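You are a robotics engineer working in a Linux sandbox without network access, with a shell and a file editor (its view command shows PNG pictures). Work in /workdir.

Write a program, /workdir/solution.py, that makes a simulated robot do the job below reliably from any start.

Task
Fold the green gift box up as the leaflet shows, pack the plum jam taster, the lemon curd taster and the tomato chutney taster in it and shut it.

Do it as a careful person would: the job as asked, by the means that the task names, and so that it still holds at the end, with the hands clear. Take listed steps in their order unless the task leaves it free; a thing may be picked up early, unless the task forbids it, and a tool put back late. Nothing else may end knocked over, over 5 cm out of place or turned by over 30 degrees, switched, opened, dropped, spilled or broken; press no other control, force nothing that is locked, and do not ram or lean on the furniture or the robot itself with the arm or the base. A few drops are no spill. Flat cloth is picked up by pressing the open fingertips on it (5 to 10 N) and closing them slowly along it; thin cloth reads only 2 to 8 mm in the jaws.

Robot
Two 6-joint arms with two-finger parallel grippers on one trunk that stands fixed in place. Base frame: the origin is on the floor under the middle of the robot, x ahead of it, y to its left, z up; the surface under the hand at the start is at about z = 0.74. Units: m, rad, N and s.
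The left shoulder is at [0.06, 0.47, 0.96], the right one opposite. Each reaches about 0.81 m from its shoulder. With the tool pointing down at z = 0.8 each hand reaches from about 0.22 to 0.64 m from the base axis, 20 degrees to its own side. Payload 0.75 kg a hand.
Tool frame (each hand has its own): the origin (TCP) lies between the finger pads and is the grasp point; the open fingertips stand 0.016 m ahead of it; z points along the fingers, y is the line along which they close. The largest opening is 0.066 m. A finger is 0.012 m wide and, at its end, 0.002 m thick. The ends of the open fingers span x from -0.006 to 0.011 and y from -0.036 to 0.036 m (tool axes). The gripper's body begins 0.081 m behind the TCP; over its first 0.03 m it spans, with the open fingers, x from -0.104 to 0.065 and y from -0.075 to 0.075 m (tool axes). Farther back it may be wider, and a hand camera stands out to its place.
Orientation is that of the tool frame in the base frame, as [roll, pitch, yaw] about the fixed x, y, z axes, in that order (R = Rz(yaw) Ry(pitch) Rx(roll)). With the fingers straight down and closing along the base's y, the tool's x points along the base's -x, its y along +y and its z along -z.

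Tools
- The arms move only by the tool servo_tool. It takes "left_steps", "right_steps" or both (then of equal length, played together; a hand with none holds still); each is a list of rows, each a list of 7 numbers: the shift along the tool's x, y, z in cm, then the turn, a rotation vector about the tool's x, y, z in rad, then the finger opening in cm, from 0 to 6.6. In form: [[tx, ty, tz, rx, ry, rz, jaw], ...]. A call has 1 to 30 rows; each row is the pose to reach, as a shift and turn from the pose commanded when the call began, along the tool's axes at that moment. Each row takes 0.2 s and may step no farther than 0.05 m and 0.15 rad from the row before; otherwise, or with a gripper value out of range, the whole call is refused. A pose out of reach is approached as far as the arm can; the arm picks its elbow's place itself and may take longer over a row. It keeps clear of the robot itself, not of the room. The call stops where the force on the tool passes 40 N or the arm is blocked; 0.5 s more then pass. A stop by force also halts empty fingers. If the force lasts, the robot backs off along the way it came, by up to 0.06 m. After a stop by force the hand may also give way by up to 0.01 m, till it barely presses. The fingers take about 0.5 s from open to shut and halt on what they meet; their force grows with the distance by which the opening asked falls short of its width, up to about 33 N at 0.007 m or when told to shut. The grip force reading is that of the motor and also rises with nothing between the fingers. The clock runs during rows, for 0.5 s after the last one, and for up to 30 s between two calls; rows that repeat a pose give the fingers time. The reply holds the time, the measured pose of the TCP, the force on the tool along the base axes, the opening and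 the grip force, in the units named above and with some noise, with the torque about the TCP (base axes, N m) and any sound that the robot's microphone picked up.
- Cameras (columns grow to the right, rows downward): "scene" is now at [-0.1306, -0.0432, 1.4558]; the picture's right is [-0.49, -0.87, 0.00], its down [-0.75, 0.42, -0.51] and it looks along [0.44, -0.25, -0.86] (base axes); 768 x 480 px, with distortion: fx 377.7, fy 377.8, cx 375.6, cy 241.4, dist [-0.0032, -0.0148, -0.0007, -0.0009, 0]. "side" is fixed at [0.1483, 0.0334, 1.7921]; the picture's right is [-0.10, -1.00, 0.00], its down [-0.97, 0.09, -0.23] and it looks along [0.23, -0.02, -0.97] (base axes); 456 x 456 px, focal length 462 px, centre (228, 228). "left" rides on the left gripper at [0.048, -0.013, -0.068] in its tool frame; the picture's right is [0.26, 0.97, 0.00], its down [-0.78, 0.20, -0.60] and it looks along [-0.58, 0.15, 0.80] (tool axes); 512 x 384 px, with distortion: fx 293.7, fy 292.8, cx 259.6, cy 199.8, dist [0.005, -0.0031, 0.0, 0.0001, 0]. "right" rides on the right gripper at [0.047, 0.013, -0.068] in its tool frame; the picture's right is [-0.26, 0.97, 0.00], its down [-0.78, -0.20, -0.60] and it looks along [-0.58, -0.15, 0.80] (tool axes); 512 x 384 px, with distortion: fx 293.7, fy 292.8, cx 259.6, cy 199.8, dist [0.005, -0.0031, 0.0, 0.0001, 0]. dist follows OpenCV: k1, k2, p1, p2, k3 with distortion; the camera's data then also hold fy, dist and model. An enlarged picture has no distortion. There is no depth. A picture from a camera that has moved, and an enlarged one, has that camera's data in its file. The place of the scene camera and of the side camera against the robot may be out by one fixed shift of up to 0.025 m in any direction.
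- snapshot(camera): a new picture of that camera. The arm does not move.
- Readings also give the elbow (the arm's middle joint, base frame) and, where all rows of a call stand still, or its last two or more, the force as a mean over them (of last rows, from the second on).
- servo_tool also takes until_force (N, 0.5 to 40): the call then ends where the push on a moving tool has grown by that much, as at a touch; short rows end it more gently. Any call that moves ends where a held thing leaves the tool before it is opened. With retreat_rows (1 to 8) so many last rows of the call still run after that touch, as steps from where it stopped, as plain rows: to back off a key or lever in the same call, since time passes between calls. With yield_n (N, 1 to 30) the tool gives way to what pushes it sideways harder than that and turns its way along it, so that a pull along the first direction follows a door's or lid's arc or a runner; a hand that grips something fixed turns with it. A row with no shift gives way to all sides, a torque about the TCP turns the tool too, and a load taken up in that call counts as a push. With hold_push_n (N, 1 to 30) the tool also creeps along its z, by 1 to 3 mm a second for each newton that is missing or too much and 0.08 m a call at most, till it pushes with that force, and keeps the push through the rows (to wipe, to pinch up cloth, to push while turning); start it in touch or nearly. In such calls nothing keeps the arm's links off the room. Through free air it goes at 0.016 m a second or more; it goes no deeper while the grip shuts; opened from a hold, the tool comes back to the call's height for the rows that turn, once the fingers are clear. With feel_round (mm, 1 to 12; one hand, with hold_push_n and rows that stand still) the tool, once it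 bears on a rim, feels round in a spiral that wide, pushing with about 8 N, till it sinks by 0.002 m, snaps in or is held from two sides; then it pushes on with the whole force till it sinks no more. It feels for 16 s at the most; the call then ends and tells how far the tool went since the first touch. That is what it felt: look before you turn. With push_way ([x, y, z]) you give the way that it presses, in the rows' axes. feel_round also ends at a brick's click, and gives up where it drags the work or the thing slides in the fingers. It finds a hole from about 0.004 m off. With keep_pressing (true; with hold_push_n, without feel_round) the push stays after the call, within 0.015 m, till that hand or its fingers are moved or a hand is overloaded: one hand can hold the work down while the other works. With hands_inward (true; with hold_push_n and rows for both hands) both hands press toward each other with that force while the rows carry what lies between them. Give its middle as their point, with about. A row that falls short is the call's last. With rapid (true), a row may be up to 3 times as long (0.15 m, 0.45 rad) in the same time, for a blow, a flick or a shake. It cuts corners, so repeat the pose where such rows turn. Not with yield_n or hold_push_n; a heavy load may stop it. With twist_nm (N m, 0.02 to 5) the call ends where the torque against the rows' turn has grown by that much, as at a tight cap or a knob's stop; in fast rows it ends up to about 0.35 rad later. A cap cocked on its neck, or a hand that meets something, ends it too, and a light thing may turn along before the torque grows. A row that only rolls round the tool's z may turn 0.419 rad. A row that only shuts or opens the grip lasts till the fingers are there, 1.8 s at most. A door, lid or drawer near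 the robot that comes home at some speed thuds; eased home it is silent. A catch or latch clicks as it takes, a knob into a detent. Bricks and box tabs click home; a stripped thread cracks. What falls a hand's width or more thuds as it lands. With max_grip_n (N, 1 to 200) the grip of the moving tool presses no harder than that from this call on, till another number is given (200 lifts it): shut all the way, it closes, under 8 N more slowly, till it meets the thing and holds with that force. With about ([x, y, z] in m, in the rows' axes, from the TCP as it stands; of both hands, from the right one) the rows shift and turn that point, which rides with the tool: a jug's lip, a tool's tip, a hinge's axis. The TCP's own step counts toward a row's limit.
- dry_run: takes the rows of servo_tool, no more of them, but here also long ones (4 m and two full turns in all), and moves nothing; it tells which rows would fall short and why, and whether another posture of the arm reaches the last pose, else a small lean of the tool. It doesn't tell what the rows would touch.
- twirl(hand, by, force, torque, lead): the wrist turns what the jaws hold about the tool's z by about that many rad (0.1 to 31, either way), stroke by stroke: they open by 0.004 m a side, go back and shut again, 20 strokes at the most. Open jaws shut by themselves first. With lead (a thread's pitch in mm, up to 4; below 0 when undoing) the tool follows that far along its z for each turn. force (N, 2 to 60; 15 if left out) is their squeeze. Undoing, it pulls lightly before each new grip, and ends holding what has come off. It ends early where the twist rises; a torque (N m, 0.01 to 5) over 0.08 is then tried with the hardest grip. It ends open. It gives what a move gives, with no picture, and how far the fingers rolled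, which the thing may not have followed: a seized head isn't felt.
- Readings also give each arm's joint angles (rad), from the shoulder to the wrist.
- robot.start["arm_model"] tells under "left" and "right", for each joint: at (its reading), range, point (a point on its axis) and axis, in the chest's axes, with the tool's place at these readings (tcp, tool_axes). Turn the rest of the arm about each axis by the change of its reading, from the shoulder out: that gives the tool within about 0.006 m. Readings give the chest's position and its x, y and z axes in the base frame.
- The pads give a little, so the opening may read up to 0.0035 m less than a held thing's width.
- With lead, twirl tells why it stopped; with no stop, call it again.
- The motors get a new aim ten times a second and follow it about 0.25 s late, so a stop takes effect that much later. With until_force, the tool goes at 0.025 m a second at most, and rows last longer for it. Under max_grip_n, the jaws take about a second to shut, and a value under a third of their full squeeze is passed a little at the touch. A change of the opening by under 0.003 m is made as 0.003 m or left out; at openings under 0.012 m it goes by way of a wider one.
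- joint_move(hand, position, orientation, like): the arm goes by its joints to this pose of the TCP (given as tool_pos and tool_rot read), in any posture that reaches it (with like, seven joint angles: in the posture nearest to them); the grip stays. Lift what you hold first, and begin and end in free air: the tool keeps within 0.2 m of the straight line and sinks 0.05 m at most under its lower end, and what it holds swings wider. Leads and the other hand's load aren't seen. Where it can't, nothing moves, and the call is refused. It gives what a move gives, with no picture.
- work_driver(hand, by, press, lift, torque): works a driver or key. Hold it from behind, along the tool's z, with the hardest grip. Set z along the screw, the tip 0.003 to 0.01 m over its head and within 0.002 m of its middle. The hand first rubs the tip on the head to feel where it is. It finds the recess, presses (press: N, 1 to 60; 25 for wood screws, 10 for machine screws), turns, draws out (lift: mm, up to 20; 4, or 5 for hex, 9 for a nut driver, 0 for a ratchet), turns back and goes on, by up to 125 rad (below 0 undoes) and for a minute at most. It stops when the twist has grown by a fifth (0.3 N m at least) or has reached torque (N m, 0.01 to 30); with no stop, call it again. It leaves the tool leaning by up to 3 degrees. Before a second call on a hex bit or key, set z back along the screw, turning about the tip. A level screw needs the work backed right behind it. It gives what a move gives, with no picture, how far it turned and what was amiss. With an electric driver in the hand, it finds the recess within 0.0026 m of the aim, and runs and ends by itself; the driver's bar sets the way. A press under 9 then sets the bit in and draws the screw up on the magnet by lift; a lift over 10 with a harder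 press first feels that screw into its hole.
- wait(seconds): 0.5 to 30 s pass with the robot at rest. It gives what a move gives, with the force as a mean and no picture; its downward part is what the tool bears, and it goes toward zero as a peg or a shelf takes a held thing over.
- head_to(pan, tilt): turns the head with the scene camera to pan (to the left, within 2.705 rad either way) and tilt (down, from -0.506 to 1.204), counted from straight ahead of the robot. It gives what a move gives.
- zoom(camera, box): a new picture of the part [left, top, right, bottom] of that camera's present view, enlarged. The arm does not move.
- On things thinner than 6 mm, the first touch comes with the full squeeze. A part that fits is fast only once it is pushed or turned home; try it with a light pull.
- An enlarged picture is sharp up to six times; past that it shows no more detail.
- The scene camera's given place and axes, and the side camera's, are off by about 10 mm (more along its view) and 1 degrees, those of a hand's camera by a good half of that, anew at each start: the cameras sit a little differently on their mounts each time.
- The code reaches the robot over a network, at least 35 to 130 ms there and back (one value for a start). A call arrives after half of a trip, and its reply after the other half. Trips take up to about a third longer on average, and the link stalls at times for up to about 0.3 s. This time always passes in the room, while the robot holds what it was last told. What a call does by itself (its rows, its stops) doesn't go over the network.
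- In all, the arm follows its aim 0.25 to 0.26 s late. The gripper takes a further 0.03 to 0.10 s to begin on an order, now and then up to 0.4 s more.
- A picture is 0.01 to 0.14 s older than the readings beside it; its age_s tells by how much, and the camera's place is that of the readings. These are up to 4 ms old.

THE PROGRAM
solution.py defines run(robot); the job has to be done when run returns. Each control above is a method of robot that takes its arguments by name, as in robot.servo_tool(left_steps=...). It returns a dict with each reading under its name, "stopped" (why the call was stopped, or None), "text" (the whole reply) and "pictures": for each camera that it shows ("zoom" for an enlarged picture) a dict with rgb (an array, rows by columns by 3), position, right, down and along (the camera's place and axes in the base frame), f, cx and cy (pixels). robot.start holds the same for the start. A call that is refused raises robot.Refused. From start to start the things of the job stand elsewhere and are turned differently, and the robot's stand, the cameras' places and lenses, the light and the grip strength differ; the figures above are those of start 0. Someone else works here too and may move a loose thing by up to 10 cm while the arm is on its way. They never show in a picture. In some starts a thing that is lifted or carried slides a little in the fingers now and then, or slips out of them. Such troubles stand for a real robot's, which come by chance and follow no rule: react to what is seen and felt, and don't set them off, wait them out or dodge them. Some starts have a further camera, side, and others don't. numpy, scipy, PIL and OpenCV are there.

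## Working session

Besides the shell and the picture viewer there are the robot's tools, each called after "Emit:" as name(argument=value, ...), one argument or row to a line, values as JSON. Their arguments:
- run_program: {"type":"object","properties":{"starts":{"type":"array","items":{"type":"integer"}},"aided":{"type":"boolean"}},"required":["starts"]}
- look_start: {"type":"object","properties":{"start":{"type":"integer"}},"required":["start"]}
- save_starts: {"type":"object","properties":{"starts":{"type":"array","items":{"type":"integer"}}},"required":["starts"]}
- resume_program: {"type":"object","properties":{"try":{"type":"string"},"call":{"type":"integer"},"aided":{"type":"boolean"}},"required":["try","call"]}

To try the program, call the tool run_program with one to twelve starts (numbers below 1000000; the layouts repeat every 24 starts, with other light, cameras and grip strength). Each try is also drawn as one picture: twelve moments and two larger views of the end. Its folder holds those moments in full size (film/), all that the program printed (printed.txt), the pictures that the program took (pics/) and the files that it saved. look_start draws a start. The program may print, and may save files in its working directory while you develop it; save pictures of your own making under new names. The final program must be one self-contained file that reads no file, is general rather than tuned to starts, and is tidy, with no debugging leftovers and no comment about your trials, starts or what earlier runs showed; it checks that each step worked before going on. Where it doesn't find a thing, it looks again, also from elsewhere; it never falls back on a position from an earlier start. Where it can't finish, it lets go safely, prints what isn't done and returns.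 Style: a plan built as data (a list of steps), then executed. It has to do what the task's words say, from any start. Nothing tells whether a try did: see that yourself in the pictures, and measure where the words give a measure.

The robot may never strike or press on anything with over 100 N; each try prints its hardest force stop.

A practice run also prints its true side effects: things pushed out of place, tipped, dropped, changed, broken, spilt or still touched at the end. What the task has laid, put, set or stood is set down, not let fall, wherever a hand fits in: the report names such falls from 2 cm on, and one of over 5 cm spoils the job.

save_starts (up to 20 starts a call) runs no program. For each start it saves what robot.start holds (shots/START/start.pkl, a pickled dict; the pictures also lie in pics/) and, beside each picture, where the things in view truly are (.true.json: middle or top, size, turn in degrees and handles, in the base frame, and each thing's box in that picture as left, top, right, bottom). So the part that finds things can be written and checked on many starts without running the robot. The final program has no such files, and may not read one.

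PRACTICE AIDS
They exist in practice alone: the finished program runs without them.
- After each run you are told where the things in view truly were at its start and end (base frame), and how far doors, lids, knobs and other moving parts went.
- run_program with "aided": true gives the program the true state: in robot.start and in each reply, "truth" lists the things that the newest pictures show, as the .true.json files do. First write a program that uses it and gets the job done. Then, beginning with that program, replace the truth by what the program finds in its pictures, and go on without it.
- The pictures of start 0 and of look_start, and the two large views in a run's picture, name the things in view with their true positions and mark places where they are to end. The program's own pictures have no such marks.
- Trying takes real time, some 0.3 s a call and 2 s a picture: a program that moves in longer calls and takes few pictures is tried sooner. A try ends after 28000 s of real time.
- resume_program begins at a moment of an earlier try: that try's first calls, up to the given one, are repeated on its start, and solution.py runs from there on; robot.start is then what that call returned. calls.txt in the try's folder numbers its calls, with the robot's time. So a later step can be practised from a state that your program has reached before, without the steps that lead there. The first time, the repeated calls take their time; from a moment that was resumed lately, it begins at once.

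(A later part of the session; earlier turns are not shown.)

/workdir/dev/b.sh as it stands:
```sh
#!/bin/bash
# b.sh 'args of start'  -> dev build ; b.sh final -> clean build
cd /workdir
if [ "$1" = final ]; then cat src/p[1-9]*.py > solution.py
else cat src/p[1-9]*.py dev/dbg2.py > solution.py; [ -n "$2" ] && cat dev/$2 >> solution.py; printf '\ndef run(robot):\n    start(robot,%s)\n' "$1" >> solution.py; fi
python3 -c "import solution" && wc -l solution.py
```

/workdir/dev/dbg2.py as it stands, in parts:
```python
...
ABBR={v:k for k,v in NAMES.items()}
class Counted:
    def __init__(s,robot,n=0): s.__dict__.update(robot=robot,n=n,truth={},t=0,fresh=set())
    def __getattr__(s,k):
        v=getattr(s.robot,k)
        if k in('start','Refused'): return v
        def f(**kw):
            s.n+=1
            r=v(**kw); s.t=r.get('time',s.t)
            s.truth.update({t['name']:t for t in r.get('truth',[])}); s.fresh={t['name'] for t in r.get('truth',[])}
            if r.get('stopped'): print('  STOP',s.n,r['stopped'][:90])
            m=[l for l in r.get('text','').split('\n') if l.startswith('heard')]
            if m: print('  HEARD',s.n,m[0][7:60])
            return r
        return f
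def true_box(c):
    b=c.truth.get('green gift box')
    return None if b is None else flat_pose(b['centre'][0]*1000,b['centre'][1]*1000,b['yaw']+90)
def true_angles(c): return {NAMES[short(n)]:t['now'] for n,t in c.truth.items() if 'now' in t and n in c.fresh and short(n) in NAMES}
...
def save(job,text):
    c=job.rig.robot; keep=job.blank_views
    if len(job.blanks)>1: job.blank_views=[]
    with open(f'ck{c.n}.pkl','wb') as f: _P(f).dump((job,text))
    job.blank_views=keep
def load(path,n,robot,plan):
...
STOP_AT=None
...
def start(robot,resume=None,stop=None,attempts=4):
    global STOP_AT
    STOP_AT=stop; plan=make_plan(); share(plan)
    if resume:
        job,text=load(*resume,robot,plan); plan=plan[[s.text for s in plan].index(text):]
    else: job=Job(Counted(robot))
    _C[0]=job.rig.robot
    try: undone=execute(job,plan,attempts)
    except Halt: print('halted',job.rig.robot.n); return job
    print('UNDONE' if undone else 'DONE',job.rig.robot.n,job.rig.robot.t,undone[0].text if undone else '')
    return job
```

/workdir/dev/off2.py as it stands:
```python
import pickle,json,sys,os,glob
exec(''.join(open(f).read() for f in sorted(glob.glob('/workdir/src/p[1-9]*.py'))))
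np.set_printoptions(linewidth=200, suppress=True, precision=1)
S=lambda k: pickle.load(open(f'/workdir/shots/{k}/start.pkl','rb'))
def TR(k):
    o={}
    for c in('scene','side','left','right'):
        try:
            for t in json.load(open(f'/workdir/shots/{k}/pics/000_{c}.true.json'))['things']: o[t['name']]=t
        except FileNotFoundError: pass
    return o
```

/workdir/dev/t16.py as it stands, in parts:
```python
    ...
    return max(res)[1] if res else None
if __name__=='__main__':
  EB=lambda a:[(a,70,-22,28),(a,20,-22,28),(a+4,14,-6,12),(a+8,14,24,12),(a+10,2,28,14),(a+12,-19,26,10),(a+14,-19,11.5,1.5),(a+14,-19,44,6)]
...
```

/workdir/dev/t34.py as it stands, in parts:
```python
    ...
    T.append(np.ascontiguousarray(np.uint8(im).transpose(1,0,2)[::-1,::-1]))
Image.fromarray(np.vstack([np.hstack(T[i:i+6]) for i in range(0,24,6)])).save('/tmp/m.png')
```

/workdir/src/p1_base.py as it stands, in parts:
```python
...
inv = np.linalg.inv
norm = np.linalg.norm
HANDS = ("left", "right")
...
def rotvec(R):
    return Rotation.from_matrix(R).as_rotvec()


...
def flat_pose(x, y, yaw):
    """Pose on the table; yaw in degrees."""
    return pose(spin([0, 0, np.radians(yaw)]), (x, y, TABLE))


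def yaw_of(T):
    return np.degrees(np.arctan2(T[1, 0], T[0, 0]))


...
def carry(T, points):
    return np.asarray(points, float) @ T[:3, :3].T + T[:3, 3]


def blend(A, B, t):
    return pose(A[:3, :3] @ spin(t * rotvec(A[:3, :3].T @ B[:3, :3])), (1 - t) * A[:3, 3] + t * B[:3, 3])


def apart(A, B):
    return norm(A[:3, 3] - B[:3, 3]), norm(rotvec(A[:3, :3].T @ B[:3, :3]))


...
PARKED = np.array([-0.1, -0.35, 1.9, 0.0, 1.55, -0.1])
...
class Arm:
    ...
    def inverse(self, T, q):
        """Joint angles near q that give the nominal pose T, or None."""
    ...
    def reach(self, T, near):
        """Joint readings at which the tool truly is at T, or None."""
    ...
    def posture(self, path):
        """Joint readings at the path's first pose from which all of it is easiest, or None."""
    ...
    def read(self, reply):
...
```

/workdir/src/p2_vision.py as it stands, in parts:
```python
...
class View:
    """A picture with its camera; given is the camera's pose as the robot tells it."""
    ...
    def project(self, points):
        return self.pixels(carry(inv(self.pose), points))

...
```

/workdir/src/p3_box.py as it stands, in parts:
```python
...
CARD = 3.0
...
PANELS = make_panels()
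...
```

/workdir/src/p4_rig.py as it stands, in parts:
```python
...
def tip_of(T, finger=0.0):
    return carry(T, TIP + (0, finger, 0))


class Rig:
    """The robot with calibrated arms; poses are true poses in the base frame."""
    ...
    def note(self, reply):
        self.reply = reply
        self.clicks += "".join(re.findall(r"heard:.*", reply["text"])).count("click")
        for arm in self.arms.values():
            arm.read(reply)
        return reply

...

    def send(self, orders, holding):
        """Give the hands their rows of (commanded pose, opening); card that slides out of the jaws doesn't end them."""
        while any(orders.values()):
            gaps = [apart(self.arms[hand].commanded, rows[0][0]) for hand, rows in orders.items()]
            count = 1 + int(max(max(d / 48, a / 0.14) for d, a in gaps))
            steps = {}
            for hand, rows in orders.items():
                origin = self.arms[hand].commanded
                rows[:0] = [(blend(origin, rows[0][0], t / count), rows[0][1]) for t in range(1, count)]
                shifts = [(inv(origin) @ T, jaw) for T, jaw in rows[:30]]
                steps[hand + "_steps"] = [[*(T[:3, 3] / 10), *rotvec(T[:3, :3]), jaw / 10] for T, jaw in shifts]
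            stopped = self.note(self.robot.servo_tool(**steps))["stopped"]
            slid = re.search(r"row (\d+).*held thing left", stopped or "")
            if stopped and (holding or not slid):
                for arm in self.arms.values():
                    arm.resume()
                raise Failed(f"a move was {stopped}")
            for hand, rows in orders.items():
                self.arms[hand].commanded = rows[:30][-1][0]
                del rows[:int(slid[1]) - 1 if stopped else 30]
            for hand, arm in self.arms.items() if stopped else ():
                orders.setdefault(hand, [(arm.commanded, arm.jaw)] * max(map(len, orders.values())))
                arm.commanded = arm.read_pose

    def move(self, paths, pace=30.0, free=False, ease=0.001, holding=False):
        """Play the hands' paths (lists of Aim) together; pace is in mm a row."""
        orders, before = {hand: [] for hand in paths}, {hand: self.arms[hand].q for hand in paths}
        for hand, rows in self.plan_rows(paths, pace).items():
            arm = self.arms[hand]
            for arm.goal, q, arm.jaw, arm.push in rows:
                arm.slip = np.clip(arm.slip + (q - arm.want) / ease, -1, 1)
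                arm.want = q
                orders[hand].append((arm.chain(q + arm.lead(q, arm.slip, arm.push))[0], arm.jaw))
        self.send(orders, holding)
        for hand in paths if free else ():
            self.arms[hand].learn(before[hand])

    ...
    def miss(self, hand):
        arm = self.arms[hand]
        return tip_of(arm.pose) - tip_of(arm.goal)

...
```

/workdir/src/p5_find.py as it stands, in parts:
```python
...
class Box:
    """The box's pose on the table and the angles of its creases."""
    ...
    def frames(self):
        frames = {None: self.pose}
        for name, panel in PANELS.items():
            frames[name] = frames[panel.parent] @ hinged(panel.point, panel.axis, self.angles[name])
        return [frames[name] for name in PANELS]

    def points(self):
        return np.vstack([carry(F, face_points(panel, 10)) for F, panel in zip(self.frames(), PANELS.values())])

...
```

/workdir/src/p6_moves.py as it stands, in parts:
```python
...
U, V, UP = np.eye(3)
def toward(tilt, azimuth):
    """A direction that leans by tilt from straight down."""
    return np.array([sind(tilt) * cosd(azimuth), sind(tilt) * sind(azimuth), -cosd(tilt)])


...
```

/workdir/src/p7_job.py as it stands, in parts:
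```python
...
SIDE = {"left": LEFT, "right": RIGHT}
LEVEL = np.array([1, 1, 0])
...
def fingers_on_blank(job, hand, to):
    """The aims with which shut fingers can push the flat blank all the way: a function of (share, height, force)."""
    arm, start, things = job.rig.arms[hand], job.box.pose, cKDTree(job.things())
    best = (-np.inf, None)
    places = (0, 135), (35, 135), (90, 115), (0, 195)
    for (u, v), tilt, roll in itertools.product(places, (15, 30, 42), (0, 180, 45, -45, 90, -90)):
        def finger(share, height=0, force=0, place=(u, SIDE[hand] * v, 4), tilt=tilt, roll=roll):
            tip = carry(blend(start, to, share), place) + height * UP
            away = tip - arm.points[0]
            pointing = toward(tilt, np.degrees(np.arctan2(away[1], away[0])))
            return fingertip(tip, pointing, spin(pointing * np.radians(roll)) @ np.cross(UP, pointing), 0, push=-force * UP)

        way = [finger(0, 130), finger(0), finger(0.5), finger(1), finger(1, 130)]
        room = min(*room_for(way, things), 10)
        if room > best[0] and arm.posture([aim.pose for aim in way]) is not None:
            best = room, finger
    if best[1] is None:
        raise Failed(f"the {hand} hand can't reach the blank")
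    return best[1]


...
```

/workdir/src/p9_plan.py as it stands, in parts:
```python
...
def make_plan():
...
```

Emit:
run_program(
  starts=[15,19],
  aided=true,
)

```text
start 15: the program ran to its end; ended at 106 s after 76 calls; force stops 0; side effects: none; picture: runs/086_start15/film.png
truly, at the start (base frame, m): green gift box middle [0.275, -0.005, 0.741], turned -116.0 degrees; plum jam taster middle [0.41, -0.322, 0.764], turned 72.0 degrees; green gift box inside top [0.278, -0.006, 0.743], turned -116.0 degrees; lemon curd taster middle [0.35, -0.303, 0.764], turned 72.0 degrees; tomato chutney taster middle [0.29, -0.284, 0.764], turned 72.0 degrees; green gift box back wall middle [0.355, -0.044, 0.741], turned to -0.0 degrees (shut 90.0, open 0.0); green gift box right outer wall middle [0.219, -0.118, 0.741], turned to -0.0 degrees (shut 90.0, open 0.0); green gift box front wall middle [0.195, 0.035, 0.741], turned to 0.0 degrees (shut 90.0, open 0.0); green gift box right back ear middle [0.302, -0.147, 0.741], turned to 0.0 degrees (shut 90.0, open 0.0); green gift box right wall top middle [0.203, -0.15, 0.741], turned to 0.0 degrees (shut 90.0, open 0.0); green gift box left outer wall middle [0.331, 0.108, 0.741], turned to -0.0 degrees (shut 90.0, open 0.0); green gift box left back ear middle [0.404, 0.06, 0.741], turned to 0.0 degrees (shut 90.0, open 0.0); green gift box lid middle [0.433, -0.083, 0.741], turned to -0.0 degrees (shut 90.0, open 0.0); green gift box right inner wall middle [0.187, -0.181, 0.741], turned to 0.0 degrees (shut 90.0, open 0.0); green gift box right lid wing middle [0.386, -0.178, 0.741], turned to 0.0 degrees (shut 90.0, open 0.0); green gift box left front ear middle [0.247, 0.137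, 0.741], turned to -0.0 degrees (shut 90.0, open 0.0)
truly, at the end (base frame, m): green gift box middle [0.273, -0.005, 0.742], turned -117.0 degrees; plum jam taster middle [0.41, -0.322, 0.764], turned 72.0 degrees; green gift box inside top [0.276, -0.007, 0.743], turned -117.0 degrees; lemon curd taster middle [0.35, -0.303, 0.764], turned 72.0 degrees; tomato chutney taster middle [0.29, -0.284, 0.764], turned 72.0 degrees; taster tray middle [0.35, -0.303, 0.746], turned 72.0 degrees
truly, parts that move: green gift box back wall turns from 90 (shut) to 0 (open) degrees: -0 at the start, -0 to -0 on the way, -0 at the end; green gift box right outer wall turns from 90 (shut) to 0 (open) degrees: -0 at the start, -0 to -0 on the way, 0 at the end; green gift box front wall turns from 90 (shut) to 0 (open) degrees: 0 at the start, 0 to 0 on the way, 0 at the end; green gift box right back ear turns from 90 (shut) to 0 (open) degrees: 0 at the start, -0.1 to 0 on the way, -0 at the end; green gift box right wall top turns from 90 (shut) to 0 (open) degrees: 0 at the start, 0 to 0 on the way, 0 at the end; green gift box left outer wall turns from 90 (shut) to 0 (open) degrees: -0 at the start, -0 to -0 on the way, -0 at the end; green gift box left back ear turns from 90 (shut) to 0 (open) degrees: 0 at the start, 0 to 0 on the way, 0 at the end; green gift box lid turns from 90 (shut) to 0 (open) degrees: -0 at the start, -0 to -0 on the way, -0 at the end
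#0 t0 find the blank
#6 t7 calibrate the arms on the blank
  s7 [262 -24] -27 err[ -3 -22]-1 n300 
  s49 [263 -24] -27 err[ -3 -22]-1 n306 
  cal [289, 161, 176, 171, 186, 79, 201, 165, 129, 104] [-1.4 -2.3 -0.8] -0.0
  jars {'p': ([409, -321], [-1, 1]), 'l': ([349, -302], [-1, 1]), 't': ([289, -283], [-1, 1])}
#51 t59 slide the blank into place and calibrate there
  station shift [-8.  0.]
  FAILED 60 ['bring:1418', 'move_box:1388', 'slide_blank:1356', 'follow:744', 'move:708', 'plan_rows:676']
Could not slide the blank into place and calibrate there: a hand can't get to [334. -87. 744.].
#64 t84 slide the blank into place and calibrate there (try 2)
  s65 [272  -6] -26 err[-2 -2]0 n303 
  station shift [-8.  0.]
  FAILED 72 ['bring:1418', 'move_box:1388', 'slide_blank:1356', 'follow:744', 'move:708', 'plan_rows:676']
Could not slide the blank into place and calibrate there: a hand can't get to [334. -87. 744.].
UNDONE 76 105.7 slide the blank into place and calibrate there

start 19: the program ran to its end; ended at 83 s after 66 calls; force stops 0; side effects: none; picture: runs/086_start19/film.png
truly, at the start (base frame, m): green gift box middle [0.388, 0.267, 0.741], turned -68.0 degrees; plum jam taster middle [0.338, -0.082, 0.764], turned -116.0 degrees; green gift box inside top [0.392, 0.269, 0.743], turned -68.0 degrees; lemon curd taster middle [0.395, -0.109, 0.764], turned -116.0 degrees; tomato chutney taster middle [0.452, -0.136, 0.764], turned -116.0 degrees; green gift box front wall middle [0.306, 0.235, 0.741], turned to 0.0 degrees (shut 90.0, open 0.0); green gift box left outer wall middle [0.342, 0.385, 0.741], turned to -0.0 degrees (shut 90.0, open 0.0); green gift box left front ear middle [0.264, 0.342, 0.741], turned to -0.0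 degrees (shut 90.0, open 0.0); green gift box back wall middle [0.471, 0.3, 0.741], turned to -0.0 degrees (shut 90.0, open 0.0); green gift box left wall top middle [0.329, 0.418, 0.741], turned to 0.0 degrees (shut 90.0, open 0.0); green gift box left back ear middle [0.427, 0.407, 0.741], turned to 0.0 degrees (shut 90.0, open 0.0); green gift box right outer wall middle [0.435, 0.15, 0.741], turned to -0.0 degrees (shut 90.0, open 0.0); green gift box right front ear middle [0.349, 0.128, 0.741], turned to -0.0 degrees (shut 90.0, open 0.0); green gift box right back ear middle [0.512, 0.193, 0.741], turned to 0.0 degrees (shut 90.0, open 0.0); green gift box left inner wall middle [0.316, 0.451, 0.741], turned to 0.0 degrees (shut 90.0, open 0.0); green gift box right wall top middle [0.448, 0.117, 0.741], turned to 0.0 degrees (shut 90.0, open 0.0)
truly, at the end (base frame, m): green gift box middle [0.388, 0.267, 0.741], turned -68.0 degrees; plum jam taster middle [0.338, -0.082, 0.764], turned -116.0 degrees; green gift box inside top [0.392, 0.269, 0.743], turned -68.0 degrees; lemon curd taster middle [0.395, -0.109, 0.764], turned -116.0 degrees; tomato chutney taster middle [0.452, -0.136, 0.764], turned -116.0 degrees; green gift box left inner wall middle [0.316, 0.451, 0.741], turned to 0.0 degrees (shut 90.0, open 0.0); green gift box left wall top middle [0.329, 0.418, 0.741], turned to 0.0 degrees (shut 90.0, open 0.0); green gift box left outer wall middle [0.342, 0.385, 0.741], turned to -0.0 degrees (shut 90.0, open 0.0); green gift box left back ear middle [0.427, 0.407, 0.741], turned to 0.0 degrees (shut 90.0, open 0.0); green gift box left front ear middle [0.264, 0.342, 0.741], turned to -0.0 degrees (shut 90.0, open 0.0); green gift box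 left lid wing middle [0.513, 0.431, 0.741], turned to 0.0 degrees (shut 90.0, open 0.0); green gift box back wall middle [0.471, 0.3, 0.741], turned to -0.0 degrees (shut 90.0, open 0.0); green gift box front wall middle [0.306, 0.235, 0.741], turned to 0.0 degrees (shut 90.0, open 0.0); green gift box lid middle [0.552, 0.332, 0.741], turned to -0.0 degrees (shut 90.0, open 0.0)
truly, parts that move: green gift box front wall turns from 90 (shut) to 0 (open) degrees: 0 at the start, 0 to 0 on the way, 0 at the end; green gift box left outer wall turns from 90 (shut) to 0 (open) degrees: -0 at the start, -0 to -0 on the way, -0 at the end; green gift box left front ear turns from 90 (shut) to 0 (open) degrees: -0 at the start, -0 to -0 on the way, -0 at the end; green gift box back wall turns from 90 (shut) to 0 (open) degrees: -0 at the start, -0 to -0 on the way, -0 at the end; green gift box left wall top turns from 90 (shut) to 0 (open) degrees: 0 at the start, 0 to 0 on the way, 0 at the end; green gift box left back ear turns from 90 (shut) to 0 (open) degrees: 0 at the start, 0 to 0 on the way, 0 at the end; green gift box right outer wall turns from 90 (shut) to 0 (open) degrees: -0 at the start, -0 to -0 on the way, -0 at the end; green gift box right front ear turns from 90 (shut) to 0 (open) degrees: -0 at the start, -0 to -0 on the way, -0 at the end
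#0 t0 find the blank
#6 t6 calibrate the arms on the blank
  cal [396, 209, 196, 184, 166, 157, 112, 327, 191, 232, 62] [0.6 0.2 0.7] -0.5
  jars {'p': ([339, -79], [1, 3]), 'l': ([396, -106], [1, 3]), 't': ([452, -134], [0, 2])}
#44 t45 slide the blank into place and calibrate there
  FAILED 51 ['bring:1418', 'move_box:1388', 'slide_blank:1353', 'move:714', 'send:692', 'f:1895', 'call:68', '_answer:54']
Could not slide the blank into place and calibrate there: row 2 steps farther than a row can; nothing moved.
#55 t65 slide the blank into place and calibrate there (try 2)
  FAILED 62 ['bring:1418', 'move_box:1388', 'slide_blank:1353', 'move:714', 'send:692', 'f:1895', 'call:68', '_answer:54']
Could not slide the blank into place and calibrate there: row 2 steps farther than a row can; nothing moved.
UNDONE 66 82.9 slide the blank into place and calibrate there
```

```bash
cd /workdir; cat > dev/t37.py <<'E'
exec(open('/workdir/dev/off2.py').read()); exec(open('/workdir/dev/dbg2.py').read())
plan=make_plan()
job,text=load('086_start15',51,None,plan); to=flat_pose(332,225,0)
for h in HANDS:
    f=fingers_on_blank(job,h,to); arm=job.rig.arms[h]; print(h,f.__defaults__[2:])
    q=arm.posture([f(*s).pose for s in((0,130),(0,),(.5,),(1,),(1,130))]); print(np.round(q,2).tolist())
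    for s in((0,),(.1,),(.25,),(.5,),(1,)):
        q2=arm.inverse(f(*s).pose,q); print(s,np.round(q2,2).tolist(),arm.reach(f(*s).pose,q) is not None); q=q2
print(arm.limits.tolist())
E
python3 dev/t37.py; sed -n 50,62p runs/086_start15/calls.txt | cut -c1-260
```

```text
left ((0, 135, 4), 15, 0)
[0.94, 0.26, 1.84, -0.06, 0.77, -0.0]
(0,) [0.92, 0.54, 1.92, -0.0, 0.42, -0.0] True
(0.1,) [0.88, 0.5, 2.0, -0.0, 0.38, -0.0] True
(0.25,) [0.82, 0.45, 2.12, -0.0, 0.31, -0.0] True
(0.5,) [0.7, 0.37, 2.29, -0.0, 0.23, -0.0] True
(1,) [0.38, 0.26, 2.52, -0.0, 0.1, -0.0] True
right ((90, -115, 4), 30, 0)
[0.92, 0.03, 2.24, 0.02, 0.34, 0.01]
(0,) [0.92, 0.43, 2.31, -0.0, -0.12, 0.0] True
(0.1,) [0.93, 0.47, 2.2, -0.0, -0.05, 0.0] True
(0.25,) [0.95, 0.54, 2.04, 0.01, 0.04, -0.01] True
(0.5,) [0.97, 0.68, 1.73, 0.0, 0.21, -0.0] True
(1,) [1.01, 1.13, 0.79, 0.0, 0.7, -0.0] True
[[-3.05433, 3.05433], [-1.81514, 1.22173], [0.03491, 3.10669], [-3.05433, 3.05433], [-1.8326, 2.19911], [-3.05433, 3.05433]]
50 61.1 s snapshot
51 61.3 s zoom
52 62.2 s zoom
53 62.8 s zoom
54 65.5 s joint_move
55 67.8 s joint_move
56 67.9 s zoom
57 70.0 s servo_tool
58 70.8 s servo_tool
59 71.7 s servo_tool
60 73.5 s servo_tool
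61 77.0 s servo_tool
62 79.2 s joint_move
```

```bash
cd /workdir; python3 - <<'E'
def sub(f,a,b):
    s=open(f).read(); assert s.count(a)==1,(f,a,s.count(a)); open(f,'w').write(s.replace(a,b))
sub('src/p7_job.py','''    places = (0, 135), (35, 135), (90, 115), (0, 195)
    for (u, v), tilt, roll in itertools.product(places, (15, 30, 42), (0, 180, 45, -45, 90, -90)):
        def finger(share, height=0, force=0, place=(u, SIDE[hand] * v, 4), tilt=tilt, roll=roll):
            tip = carry(blend(start, to, share), place) + height * UP
            away = tip - arm.points[0]
            pointing = toward(tilt, np.degrees(np.arctan2(away[1], away[0])))
''','''    for (u, v), roll in itertools.product(((0, 135), (35, 135), (90, 115), (0, 195)), (0, 45, -45, 90, -90)):
        def finger(share, height=0, force=0, place=(u, SIDE[hand] * v, 4), roll=roll):
            tip = carry(blend(start, to, share), place) + height * UP
            away = (tip - arm.points[0]) * LEVEL
            pointing = toward(np.interp(norm(away), (480, 690), (3, 42)), np.degrees(np.arctan2(away[1], away[0])))
''')
s=open('src/p4_rig.py').read()
a=s.index('    def send('); b=s.index('    def move(')
s=s[:a]+'''    def short_rows(self, orders):
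        """The hands' rows of (commanded pose, opening), with more rows wherever a step would be too long."""
        last = [self.arms[hand].commanded for hand in orders]
        finer = {hand: [] for hand in orders}
        for rows in zip(*orders.values()):
            gaps = [apart(before, T) for before, (T, _) in zip(last, rows)]
            count = 1 + int(max(max(d / 48, a / 0.135) for d, a in gaps))
            for hand, before, (T, jaw) in zip(orders, last, rows):
                finer[hand] += [(blend(before, T, (i + 1) / count), jaw) for i in range(count)]
            last = [T for T, _ in rows]
        return finer

    def send(self, orders, holding):
        """Give the hands their rows; card that slides out of the jaws doesn't end them."""
        while any(orders.values()):
            orders, steps = self.short_rows(orders), {}
            for hand, rows in orders.items():
                shifts = [(inv(self.arms[hand].commanded) @ T, jaw) for T, jaw in rows[:30]]
                steps[hand + "_steps"] = [[*(T[:3, 3] / 10), *rotvec(T[:3, :3]), jaw / 10] for T, jaw in shifts]
'''+s[s.index('            stopped = self.note(self.robot.servo_tool(**steps))'):]
open('src/p4_rig.py','w').write(s)
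E
sed -n '/def send/,/def move/p' src/p4_rig.py; (for i in 0 1; do python3 dev/t36.py $(seq $((i*12)) $((i*12+11))) > /tmp/o$i.txt 2>&1 & done; wait; cat /tmp/o[01].txt | cut -c1-110); dev/b.sh 'stop="raise the back wall",attempts=2'
```

```text
    def send(self, orders, holding):
        """Give the hands their rows; card that slides out of the jaws doesn't end them."""
        while any(orders.values()):
            orders, steps = self.short_rows(orders), {}
            for hand, rows in orders.items():
                shifts = [(inv(self.arms[hand].commanded) @ T, jaw) for T, jaw in rows[:30]]
                steps[hand + "_steps"] = [[*(T[:3, 3] / 10), *rotvec(T[:3, :3]), jaw / 10] for T, jaw in shifts]
            stopped = self.note(self.robot.servo_tool(**steps))["stopped"]
            slid = re.search(r"row (\d+).*held thing left", stopped or "")
            if stopped and (holding or not slid):
                for arm in self.arms.values():
                    arm.resume()
                raise Failed(f"a move was {stopped}")
            for hand, rows in orders.items():
                self.arms[hand].commanded = rows[:30][-1][0]
                del rows[:int(slid[1]) - 1 if stopped else 30]
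            for hand, arm in self.arms.items() if stopped else ():
                orders.setdefault(hand, [(arm.commanded, arm.jaw)] * max(map(len, orders.values())))
                arm.commanded = arm.read_pose

    def move(self, paths, pace=30.0, free=False, ease=0.001, holding=False):
0 A[284. 225.] l((0, 135, 4), 0)[184.  33.] r((0, -135, 4), 0)[83. 19.] C[345. 225.] az-80 az-80 az-30 1s
1 A[284. 225.] l((0, 135, 4), 0)[234.  33.] r((0, -135, 4), 0)[96. 19.] C[345. 225.] az-80 az-80 az-30 1s
2 A[284. 225.] l((0, 135, 4), 0)[138.  33.] r((0, -135, 4), 0)[102.  19.] C[345. 225.] az-30 az-30 az-100 1s
3 A[284. 225.] l((0, 135, 4), 0)[234.  16.] r((0, -135, 4), 0)[117.  19.] C[345. 225.] az-10 az-20 az-30 1s
4 A[284. 225.] l((0, 135, 4), 0)[189.  33.] r((0, -135, 4), 0)[129.  19.] C[345. 225.] az-30 az-30 az-30 1s
5 A[284. 225.] l((0, 135, 4), 0)[234.  28.] r((0, -135, 4), 0)[151.  19.] C[345. 225.] az-30 az-30 az-30 1s
6 A[284. 225.] l((0, 135, 4), 0)[188.  33.] r((0, -135, 4), 0)[111.  19.] C[345. 225.] az-30 az-30 az-30 1s
7 A[284. 225.] l((0, 135, 4), 0)[234.  33.] r((0, -135, 4), 0)[92. 19.] C[345. 225.] az-80 az-80 az-30 1s
8 A[284. 225.] l((0, 135, 4), 0)[127.  33.] r((0, -135, 4), 0)[121.  19.] C[345. 225.] az-90 az-30 az-30 1s
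9 A[284. 225.] l((0, 135, 4), 0)[221.  33.] r((35, -135, 4), 45)[181.  10.] C[345. 225.] az-10 az-30 az-30 1s
10 A[284. 225.] l((35, 135, 4), 0)[202.  35.] r((0, -135, 4), 0)[52. 19.] C[345. 273.] az-150 az-140 az-20 1s
11 A[284. 225.] l((35, 135, 4), 0)[202.  20.] r((0, -135, 4), 0)[109.  19.] C[345. 225.] az-30 az-30 az-30 1s
12 A[284. 225.] l((0, 135, 4), 0)[211.  33.] r((0, -135, 4), 0)[117.  19.] C[345. 225.] az-40 az-180 az-180 1s
13 A[284. 225.] l((0, 135, 4), 0)[150.  33.] r((0, -135, 4), 0)[104.  19.] C[345. 225.] az-180 az-20 az-30 1s
14 A[284. 225.] l((0, 135, 4), 0)[136.  33.] r((0, -135, 4), 0)[130.  19.] C[345. 225.] az-30 az-30 az-30 1s
15 A[284. 225.] l((0, 135, 4), 0)[210.  33.] r((90, -115, 4), 0)[66. 62.] C[345. 225.] az-30 az-30 az-90 1s
16 A[284. 225.] l((0, 135, 4), 0)[216.  33.] r((35, -135, 4), 0)[66. 39.] C[345. 225.] az-70 az-50 az-30 1s
17 A[284. 225.] l((0, 135, 4), 0)[147.  33.] r((0, -135, 4), 0)[92. 19.] C[345. 225.] az-90 az-10 az-30 1s
18 A[284. 225.] l((0, 135, 4), 0)[234.  30.] r((0, -135, 4), 0)[159.  19.] C[345. 225.] az-110 az-30 az-30 1s
19 A[284. 225.] l((0, 135, 4), 0)[184.  33.] r((0, -135, 4), 0)[66. 19.] C[345. 241.] az-30 az-30 az-30 1s
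20 A[284. 225.] l((0, 135, 4), 0)[234.  33.] r((0, -135, 4), 0)[154.  19.] C[345. 225.] az-30 az-30 az-100 1s
21 A[284. 225.] l((0, 135, 4), 0)[128.  33.] r((0, -135, 4), 0)[117.  19.] C[345. 225.] az-10 az-20 az-30 1s
22 A[284. 225.] l((0, 135, 4), 0)[196.  33.] r((0, -135, 4), 0)[190.  19.] C[345. 225.] az-30 az-30 az-30 1s
23 A[284. 225.] l((0, 135, 4), 0)[220.  33.] r((0, -135, 4), 0)[132.  19.] C[345. 225.] az-30 az-30 az-30 1s
1996 solution.py
```

```bash
cd /workdir; python3 - <<'E'
s=open('dev/dbg2.py').read()
s=s.replace("class Counted:","""import builtins
QUIET=[False]
def print(*a,**k):
    if QUIET[0]:
        with open('log.txt','a') as f: builtins.print(*a,file=f,**k)
    else: builtins.print(*a,**k)
class Counted:""",1)
s=s.replace("    STOP_AT=stop; plan","    QUIET[0]=True; STOP_AT=stop; plan")
s=s.replace("    print('UNDONE' if undone","    QUIET[0]=False; print('UNDONE' if undone")
open('dev/dbg2.py','w').write(s)
E
dev/b.sh 'attempts=3'
```

```text
2002 solution.py
```

Emit:
run_program(
  starts=[15,19],
  aided=true,
)

```text
start 15: the program ran to its end; ended at 494 s after 348 calls; force stops 1, the hardest at 40 N; side effects: none; picture: runs/087_start15/film.png
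truly, at the start (base frame, m): green gift box middle [0.275, -0.005, 0.741], turned -116.0 degrees; plum jam taster middle [0.41, -0.322, 0.764], turned 72.0 degrees; green gift box inside top [0.278, -0.006, 0.743], turned -116.0 degrees; lemon curd taster middle [0.35, -0.303, 0.764], turned 72.0 degrees; tomato chutney taster middle [0.29, -0.284, 0.764], turned 72.0 degrees; green gift box back wall middle [0.355, -0.044, 0.741], turned to -0.0 degrees (shut 90.0, open 0.0); green gift box right outer wall middle [0.219, -0.118, 0.741], turned to -0.0 degrees (shut 90.0, open 0.0); green gift box front wall middle [0.195, 0.035, 0.741], turned to 0.0 degrees (shut 90.0, open 0.0); green gift box right back ear middle [0.302, -0.147, 0.741], turned to 0.0 degrees (shut 90.0, open 0.0); green gift box right wall top middle [0.203, -0.15, 0.741], turned to 0.0 degrees (shut 90.0, open 0.0); green gift box left outer wall middle [0.331, 0.108, 0.741], turned to -0.0 degrees (shut 90.0, open 0.0); green gift box left back ear middle [0.404, 0.06, 0.741], turned to 0.0 degrees (shut 90.0, open 0.0); green gift box lid middle [0.433, -0.083, 0.741], turned to -0.0 degrees (shut 90.0, open 0.0); green gift box right inner wall middle [0.187, -0.181, 0.741], turned to 0.0 degrees (shut 90.0, open 0.0); green gift box right lid wing middle [0.386, -0.178, 0.741], turned to 0.0 degrees (shut 90.0, open 0.0); green gift box left front ear middle [0.247, 0.137, 0.741], turned to -0.0 degrees (shut 90.0, open 0.0)
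truly, at the end (base frame, m): green gift box middle [0.234, 0.2, 0.742], turned -71.0 degrees; plum jam taster middle [0.41, -0.322, 0.764], turned 72.0 degrees; green gift box inside top [0.238, 0.201, 0.743], turned -71.0 degrees; lemon curd taster middle [0.35, -0.303, 0.764], turned 72.0 degrees; tomato chutney taster middle [0.29, -0.284, 0.764], turned 72.0 degrees; green gift box left lid wing middle [0.354, 0.352, 0.797], turned to 1.3 degrees (shut 90.0, open 0.0); green gift box left back ear middle [0.276, 0.335, 0.758], turned to 4.3 degrees (shut 90.0, open 0.0); green gift box tuck flap middle [0.46, 0.276, 0.833], turned to -0.1 degrees (shut 90.0, open 0.0); green gift box lid middle [0.388, 0.252, 0.796], turned to -1.5 degrees (shut 90.0, open 0.0); green gift box left inner wall middle [0.171, 0.387, 0.742], turned to -0.1 degrees (shut 90.0, open 0.0); green gift box left wall top middle [0.182, 0.353, 0.742], turned to -0.2 degrees (shut 90.0, open 0.0); taster tray middle [0.35, -0.303, 0.746], turned 72.0 degrees; green gift box left outer wall middle [0.193, 0.319, 0.742], turned to 0.3 degrees (shut 90.0, open 0.0); green gift box back wall middle [0.315, 0.227, 0.757], turned to 27.8 degrees (shut 90.0, open 0.0); green gift box left front ear middle [0.114, 0.281, 0.742], turned to 0.0 degrees (shut 90.0, open 0.0); green gift box right lid wing middle [0.423, 0.152, 0.796], turned to 0.1 degrees (shut 90.0, open 0.0)
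truly, parts that move: green gift box back wall turns from 90 (shut) to 0 (open) degrees: -0 at the start, -0 to 77.3 on the way, 27.8 at the end; green gift box right outer wall turns from 90 (shut) to 0 (open) degrees: -0 at the start, -0 to 1.3 on the way, -0 at the end; green gift box front wall turns from 90 (shut) to 0 (open) degrees: 0 at the start, -0.2 to 0.9 on the way, -0.2 at the end; green gift box right back ear turns from 90 (shut) to 0 (open) degrees: 0 at the start, 0 to 0.1 on the way, 0 at the end; green gift box right wall top turns from 90 (shut) to 0 (open) degrees: 0 at the start, 0 to 0.3 on the way, 0.2 at the end; green gift box left outer wall turns from 90 (shut) to 0 (open) degrees: -0 at the start, -0 to 0.7 on the way, 0.3 at the end; green gift box left back ear turns from 90 (shut) to 0 (open) degrees: 0 at the start, -3.7 to 46.2 on the way, 4.3 at the end; green gift box lid turns from 90 (shut) to 0 (open) degrees: -0 at the start, -1.5 to 0.7 on the way, -1.5 at the end
UNDONE 348 493.4 raise the back wall

start 19: the program ran to its end; ended at 1125 s after 790 calls; force stops 0; side effects: none; picture: runs/087_start19/film.png
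truly, at the start (base frame, m): green gift box middle [0.388, 0.267, 0.741], turned -68.0 degrees; plum jam taster middle [0.338, -0.082, 0.764], turned -116.0 degrees; green gift box inside top [0.392, 0.269, 0.743], turned -68.0 degrees; lemon curd taster middle [0.395, -0.109, 0.764], turned -116.0 degrees; tomato chutney taster middle [0.452, -0.136, 0.764], turned -116.0 degrees; green gift box front wall middle [0.306, 0.235, 0.741], turned to 0.0 degrees (shut 90.0, open 0.0); green gift box left outer wall middle [0.342, 0.385, 0.741], turned to -0.0 degrees (shut 90.0, open 0.0); green gift box left front ear middle [0.264, 0.342, 0.741], turned to -0.0 degrees (shut 90.0, open 0.0); green gift box back wall middle [0.471, 0.3, 0.741], turned to -0.0 degrees (shut 90.0, open 0.0); green gift box left wall top middle [0.329, 0.418, 0.741], turned to 0.0 degrees (shut 90.0, open 0.0); green gift box left back ear middle [0.427, 0.407, 0.741], turned to 0.0 degrees (shut 90.0, open 0.0); green gift box right outer wall middle [0.435, 0.15, 0.741], turned to -0.0 degrees (shut 90.0, open 0.0); green gift box right front ear middle [0.349, 0.128, 0.741], turned to -0.0 degrees (shut 90.0, open 0.0); green gift box right back ear middle [0.512, 0.193, 0.741], turned to 0.0 degrees (shut 90.0, open 0.0); green gift box left inner wall middle [0.316, 0.451, 0.741], turned to 0.0 degrees (shut 90.0, open 0.0); green gift box right wall top middle [0.448, 0.117, 0.741], turned to 0.0 degrees (shut 90.0, open 0.0)
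truly, at the end (base frame, m): green gift box middle [0.314, 0.126, 0.742], turned -79.0 degrees; plum jam taster middle [0.338, -0.082, 0.764], turned -116.0 degrees; green gift box inside top [0.318, 0.127, 0.743], turned -79.0 degrees; lemon curd taster middle [0.395, -0.109, 0.764], turned -116.0 degrees; tomato chutney taster middle [0.452, -0.136, 0.764], turned -116.0 degrees; green gift box left lid wing middle [0.379, 0.247, 0.858], turned to 0.9 degrees (shut 90.0, open 0.0); green gift box left inner wall middle [0.277, 0.32, 0.742], turned to -0.0 degrees (shut 90.0, open 0.0); green gift box left wall top middle [0.284, 0.285, 0.742], turned to 0.2 degrees (shut 90.0, open 0.0); green gift box tuck flap middle [0.42, 0.146, 0.939], turned to -0.0 degrees (shut 90.0, open 0.0); green gift box left back ear middle [0.337, 0.223, 0.778], turned to 87.7 degrees (shut 90.0, open 0.0); green gift box left outer wall middle [0.29, 0.25, 0.742], turned to -0.0 degrees (shut 90.0, open 0.0); green gift box left front ear middle [0.264, 0.209, 0.774], turned to 88.4 degrees (shut 90.0, open 0.0); green gift box lid middle [0.4, 0.143, 0.858], turned to 1.1 degrees (shut 90.0, open 0.0)
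truly, parts that move: green gift box front wall turns from 90 (shut) to 0 (open) degrees: 0 at the start, 0 to 145.8 on the way, 86.9 at the end; green gift box left outer wall turns from 90 (shut) to 0 (open) degrees: -0 at the start, -0.1 to 3.1 on the way, -0 at the end; green gift box left front ear turns from 90 (shut) to 0 (open) degrees: -0 at the start, -25.9 to 158.7 on the way, 88.4 at the end; green gift box back wall turns from 90 (shut) to 0 (open) degrees: -0 at the start, -0 to 130.9 on the way, 74.7 at the end; green gift box left wall top turns from 90 (shut) to 0 (open) degrees: 0 at the start, 0 to 0.3 on the way, 0.2 at the end; green gift box left back ear turns from 90 (shut) to 0 (open) degrees: 0 at the start, -6.8 to 148.4 on the way, 87.7 at the end; green gift box right outer wall turns from 90 (shut) to 0 (open) degrees: -0 at the start, -0 to 90.4 on the way, 49.9 at the end; green gift box right front ear turns from 90 (shut) to 0 (open) degrees: -0 at the start, -25.9 to 158.3 on the way, 94.1 at the end
UNDONE 790 1124.6 roll the right side wall in
```

```bash
cd /workdir; cat runs/087_start15/log.txt | cut -c1-200; echo; cat runs/087_start19/log.txt | cut -c1-200
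```

```text
#0 t0 find the blank
#6 t7 calibrate the arms on the blank
  s7 [262 -24] -27 err[ -3 -22]-1 n303 
  s49 [263 -24] -27 err[ -3 -22]-1 n310 
  cal [289, 161, 175, 172, 186, 78, 201, 163, 132, 100, 106] [-0.9 -2.2 -1.2] -0.2
  jars {'p': ([409, -321], [-1, 1]), 'l': ([349, -302], [-1, 1]), 't': ([289, -283], [-1, 1])}
#51 t59 slide the blank into place and calibrate there
  station shift [-8.  0.]
  s84 [336 200] -6 err[-3 -4]0 n354 
  s85 [336 200] -6 err[-3 -4]0 n365 
  s88 [337 200] -6 err[-3 -4]0 n283 
  s110 [335 219] -2 err[-3 -4]-0 n365 
  s111 [335 219] -2 err[-3 -4]-0 n364 
  s146 [335 219] -2 err[-3 -4]-0 n369 
  cal [348, 194, 178, 195, 200, 107, 157, 199, 193, 225, 83] [-4.9  0.2 -0.3] -0.2
  jars {'p': ([408, -318], [-2, 4]), 'l': ([348, -300], [-2, 3]), 't': ([288, -281], [-2, 3])}
#148 t181 lift the left back ear
  s149 [332 223] -2 err[-6  0]-0 n360 lbe=1/0
  s152 [332 223] -2 err[-6  0]-0 n289 
  s164 [332 222] -2 err[-6 -1]1 n303 
  s183 [333 221] -3 err[-6  0]-0 n318 lbe=22/22
#183 t241 raise the back wall
  s184 [333 221] -3 err[-6  0]-0 n321 bw=0/0
  STOP 194 stopped in row 5 (left hand): the held thing left the tool; the commanded pose is now the 
  STOP 210 stopped in row 4 (right hand): the force on the tool passed its limit at 40 N (the reading
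  FAILED 210 ['raise_back_wall:1565', 'firm:1181', 'follow:752', 'move:722', 'send:705']
Could not raise the back wall: a move was stopped in row 4 (right hand): the force on the tool passed its limit at 40 N (the readings are from after the stop); the commanded pose is now the measured o
#217 t296 raise the back wall (try 2)
  s222 [332 212] -17 err[ 95 -20]-36 n29 bw=99/28 lbe=22/4
  s223 [332 211] -18 err[ 95 -21]-37 n27 bw=98/28 lbe=22/4
  s226 [333 211] -18 err[ 96 -21]-37 n31 bw=99/28 lbe=22/4
  s237 [332 211] -18 err[ 96 -22]-37 n26 bw=98/28 lbe=22/4
  s238 [332 211] -18 err[ 95 -21]-37 n29 bw=99/28 lbe=22/4
  s241 [332 211] -18 err[ 95 -21]-37 n27 bw=99/28 lbe=22/4 llw=8/1
  s255 [332 211] -18 err[ 95 -21]-37 n28 bw=99/28 lbe=22/4 llw=8/1
  s256 [332 211] -18 err[ 95 -21]-37 n27 bw=99/28 lbe=22/4 llw=8/1
  s259 [331 211] -18 err[ 95 -21]-37 n29 bw=98/28 lbe=22/4 llw=10/1
  s272 [331 211] -18 err[ 95 -21]-37 n26 bw=98/28 lbe=22/4 llw=9/1
  s273 [331 210] -18 err[ 94 -22]-37 n30 bw=98/28 lbe=22/4 llw=10/1
  s276 [331 209] -19 err[ 94 -22]-38 n31 bw=97/28 lbe=22/4 llw=11/1
  s289 [333 209] -19 err[ 96 -23]-38 n27 lfe=-8/0 bw=98/28 lbe=22/4 llw=11/1
  FAILED 289 ['bring:1428']
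Could not raise the back wall: the box won't go to its place.
#289 t408 raise the back wall (try 3)
  s290 [333 209] -19 err[ 95 -23]-38 n29 lfe=-8/0 bw=99/28 lbe=22/4 llw=13/1
  s293 [337 212] -22 err[101 -22]-41 n38 l=6/-1 lfe=-21/0 bw=98/28 lbe=22/4 llw=18/1
  s295 [338 214] -22 err[102 -20]-41 n44 l=5/-1 lwt=-6/-0 bw=97/28 liw=-6/-0 lbe=22/4 llw=19/1
  s304 [337 212] -22 err[101 -22]-41 n40 l=6/-1 lfe=-23/0 bw=97/28 lbe=22/4 llw=19/1
  s305 [337 213] -22 err[101 -21]-41 n47 l=6/-1 lfe=-23/0 lwt=-7/-0 bw=97/28 liw=-7/-0 lbe=22/4 llw=20/1
  s308 [337 214] -22 err[101 -20]-41 n47 l=6/-1 lwt=-8/-0 bw=97/28 liw=-8/-0 lbe=22/4 llw=21/1
  s319 [338 214] -22 err[103 -21]-41 n46 l=6/-1 lfe=-25/0 lwt=-7/-0 bw=97/28 liw=-7/-0 lbe=22/4 llw=21/1
  s320 [337 214] -22 err[102 -21]-41 n49 l=6/-1 lfe=-25/0 lwt=-8/-0 bw=97/28 liw=-8/-0 lbe=22/4 llw=22/1
  s323 [337 214] -22 err[102 -20]-41 n47 l=6/-1 lwt=-9/-0 bw=96/28 liw=-9/-0 lbe=22/4 llw=23/1
  s334 [336 213] -22 err[101 -21]-41 n44 l=7/-1 lfe=-24/0 lwt=-8/-0 bw=96/28 liw=-8/-0 lbe=22/4 llw=22/1
  s335 [336 213] -22 err[100 -21]-41 n47 l=7/-1 lfe=-24/0 lwt=-9/-0 bw=96/28 liw=-9/-0 lbe=22/4 llw=23/1
  s338 [336 214] -22 err[101 -20]-41 n51 l=6/-1 lwt=-9/-0 bw=96/28 liw=-10/-0 lbe=22/4 llw=24/1
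  s348 [335 213] -23 err[100 -21]-42 n48 l=7/-2 lfe=-24/0 lwt=-9/-0 bw=96/28 liw=-10/-0 lbe=22/4 llw=23/1
  FAILED 348 ['bring:1428']
Could not raise the back wall: the box won't go to its place.

#0 t0 find the blank
#6 t6 calibrate the arms on the blank
  s42 [390 267] 22 err[ 2 -1]0 n421 low=-6/-0 lfe=-6/-0
  cal [397, 209, 197, 184, 166, 156, 100, 321, 193, 234, 68] [0.6 0.4 0.7] -0.6
  jars {'p': ([339, -78], [1, 4]), 'l': ([396, -106], [1, 3]), 't': ([452, -133], [0, 3])}
#44 t45 slide the blank into place and calibrate there
  cal [363, 181, 203, 209, 202, 116, 198, 201, 178, 236, 103] [-0.1  0.6  0.9] -0.1
  jars {'p': ([338, -79], [0, 3]), 'l': ([395, -106], [0, 3]), 't': ([451, -134], [-1, 2])}
#139 t152 lift the left back ear
  s140 [343 227] 1 err[0 1]-0 n383 lbe=1/0
  s173 [343 224] -0 err[0 1]-0 n335 lbe=22/21
#173 t209 raise the back wall
  s174 [343 224] -0 err[0 1]-0 n325 bw=1/0
  s226 [340 226] -2 err[0 1]-0 n317 lbe=18/4 bw=72/74
#226 t288 raise the front wall
  s227 [340 226] -2 err[0 1]-0 n306 lbe=14/4 fw=0/-0
  s284 [378 226] -1 err[0 1]-0 n300 lfe=-1/-12 rfe=-2/-12 fw=87/87
#284 t380 fold the left front ear in
  s285 [378 226] -1 err[0 1]-0 n323 lfe=-8/-12
  s311 [378 226] -1 err[0 1]-0 n312 lfe=93/94
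#311 t429 fold the left back ear in
  s337 [378 226] -1 err[0 1]0 n311 lbe=89/88
#337 t472 fold the right front ear in
  s338 [378 226] -1 err[0 1]0 n328 rfe=-11/-12
  station shift [ 0. 32.]
  s357 [346 258] -13 err[1 0]0 n286 fw=78/87
  s359 [346 258] -13 err[1 1]0 n252 fw=78/87
  s415 [346 258] -13 err[0 0]0 n311 rfe=97/94
#415 t572 fold the right back ear in
  s464 [347 258] -13 err[1 1]-0 n322 rbe=86/85
#464 t637 lift the rim of the right side wall
  FAILED 487 []
Could not lift the rim of the right side wall: the right inner crease stands at 2 degrees.
#489 t692 lift the rim of the right side wall (try 2)
  station shift [ 0. 32.]
  FAILED 520 []
Could not lift the rim of the right side wall: the right inner crease stands at 3 degrees.
#522 t756 lift the rim of the right side wall (try 3)
  station shift [ 0. 32.]
  s540 [345 257] -13 err[1 1]0 n299 fw=79/87
  s542 [345 257] -13 err[1 1]0 n268 fw=79/87
#574 t836 raise the right side wall
  s575 [346 257] -13 err[0 1]-0 n326 row=2/1
  s597 [346 257] -13 err[1 1]-0 n299 row=49/49
#597 t874 roll the right side wall in
  s598 [346 257] -13 err[1 1]-0 n302 row=48/49
  STOP 659 stopped in row 3 (right hand): the held thing left the tool; the commanded pose is now the
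  STOP 660 stopped in row 1 (right hand): the held thing left the tool; the commanded pose is now the
  STOP 662 stopped in row 3 (right hand): the held thing left the tool; the commanded pose is now the
  FAILED 688 ['roll_side_wall:1686']
Could not roll the right side wall in: the tabs did not click.
#692 t1000 roll the right side wall in (try 2)
  s693 [330 118] 6 err[4 0]2 n169 
  s696 [326 120] 4 err[0 2]0 n240 riw=11/60
  FAILED 734 ['roll_side_wall:1664']
Could not roll the right side wall in: the wall does not roll in.
#738 t1060 roll the right side wall in (try 3)
  s739 [319 127] 14 err[5 1]3 n139 
  s742 [314 127] 11 err[0 2]0 n246 rfe=96/84 riw=11/55
  FAILED 786 ['roll_side_wall:1664']
Could not roll the right side wall in: the wall does not roll in.
```

```bash
cd /workdir; cat >> dev/dbg2.py <<'E'
_note=Rig.note; _last={}
def _note2(rig,reply):
    _note(rig,reply); c=rig.robot
    if not isinstance(c,Counted) or not QUIET[0] or _J[0] is None or _J[0].box is None: return reply
    fr=[f for f in traceback.extract_stack()[:-1] if f.name not in('send','move','follow','play','place','firm','settle','swing','go_round','travel','approach','park','dwell','clear_view','fold_over')][-1]
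    B=_J[0].box.pose; R=B[:3,:3].T; T=true_box(c); I=lambda v: ','.join(f'{x:.0f}' for x in v)
    out=f'{c.n} {fr.name}:{fr.lineno}'
    for h,a in rig.arms.items():
        if np.abs(a.q-PARKED).max()<0.1: continue
        p=tip_of(inv(B)@a.goal); key=(h,'g')
        if key in _last and norm(_last[key]-tip_of(a.goal))<0.01 and _J[0].hold is not None and _J[0].hold.hand==h: out+=f' {h[0].upper()}|F{norm(a.force):.0f} m{I(R@rig.miss(h))}'
        else: out+=f' {h[0].upper()}[{I(p)}] m{",".join(f"{x:.1f}" for x in R@rig.miss(h))} p{I(R@a.push)} F{I(R@a.force)} w{a.width:.0f}'
        _last[key]=tip_of(a.goal)
    if T is not None:
        b=c.truth['green gift box']; out+=f" box{I(carry(inv(B),np.array(b['centre'])*1000))},{(yaw_of(T)-yaw_of(B)+180)%360-180:.0f}"+(f" t{b['tilt']}" if b['tilt'] else '')
    for k,v in true_angles(c).items():
        if abs(v-_last.get(k,0))>1.5: out+=f' {ABBR[k]}={v:.0f}'; _last[k]=v
    with open('trace.txt','a') as f: f.write(out+'\n')
    return reply
Rig.note=_note2
_J=[None]
E
sed -i 's/    _C\[0\]=job.rig.robot/    _C[0]=job.rig.robot; _J[0]=job/' dev/dbg2.py
cat > dev/sv.py <<'E'
exec(open('/workdir/dev/off2.py').read())
def loadsv(f):
    d=pickle.load(open(f,'rb'))
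    v=View(dict(rgb=d['rgb'],right=(1,0,0),down=(0,1,0),along=(0,0,1),position=(0,0,0),f=1,cx=0,cy=0)); v.pose=d['pose']; v.focal=d['focal']; v.centre=d['centre']; d['view']=v
    return d
def overlay(d,box,w=500):
    v=d['view']; im=np.ascontiguousarray(v.rgb.copy())
    for F,p in zip(box.frames(),PANELS.values()):
        cv2.polylines(im,[np.int32(16*v.project(carry(F,np.insert(p.outline,2,CARD/2,1))))],True,(255,255,0),1,cv2.LINE_AA,4)
    return cv2.resize(im,(w,w*im.shape[0]//im.shape[1]),interpolation=cv2.INTER_AREA)
def show(files,cols=3,w=500,draw=True):
    from PIL import Image
    T=[]
    for f in files:
        d=loadsv(f); im=overlay(d,Box(*d['fit']),w) if draw else cv2.resize(d['rgb'],(w,w*d['rgb'].shape[0]//d['rgb'].shape[1]),interpolation=cv2.INTER_AREA)
        cv2.putText(im,f.split('runs/')[-1][:-4],(3,14),0,0.45,(255,255,255)); T.append(im[:w*5//8-1])
    while len(T)%cols: T.append(0*T[0])
    Image.fromarray(np.vstack([np.hstack(T[i:i+cols]) for i in range(0,len(T),cols)])).save('/tmp/m.png')
if __name__=='__main__' and sys.argv[0].endswith('sv.py'):
    o=sys.argv[1].split(','); show([f'/workdir/runs/{a.split(":")[0]}/sv{n}.pkl' for a in sys.argv[2:] for n in a.split(':')[1].split(',')],int(o[0]),int(o[1]),len(o)<3)
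E
ls runs/087_start19/sv* | sed 's/.*sv//;s/.pkl//' | sort -n | tr '\n' ' '; python3 dev/sv.py 3,500,n 087_start15:184,222 087_start19:597,693,696,742
```

```text
7 42 45 46 50 74 75 79 101 102 137 140 143 156 173 174 226 227 228 230 239 242 252 284 285 311 312 337 338 342 344 357 359 370 415 416 464 465 487 490 492 498 520 523 524 526 540 542 552 574 575 597 598 601 603 617 619 632 693 694 696 708 710 719 739 740 742 756 758 772 
```

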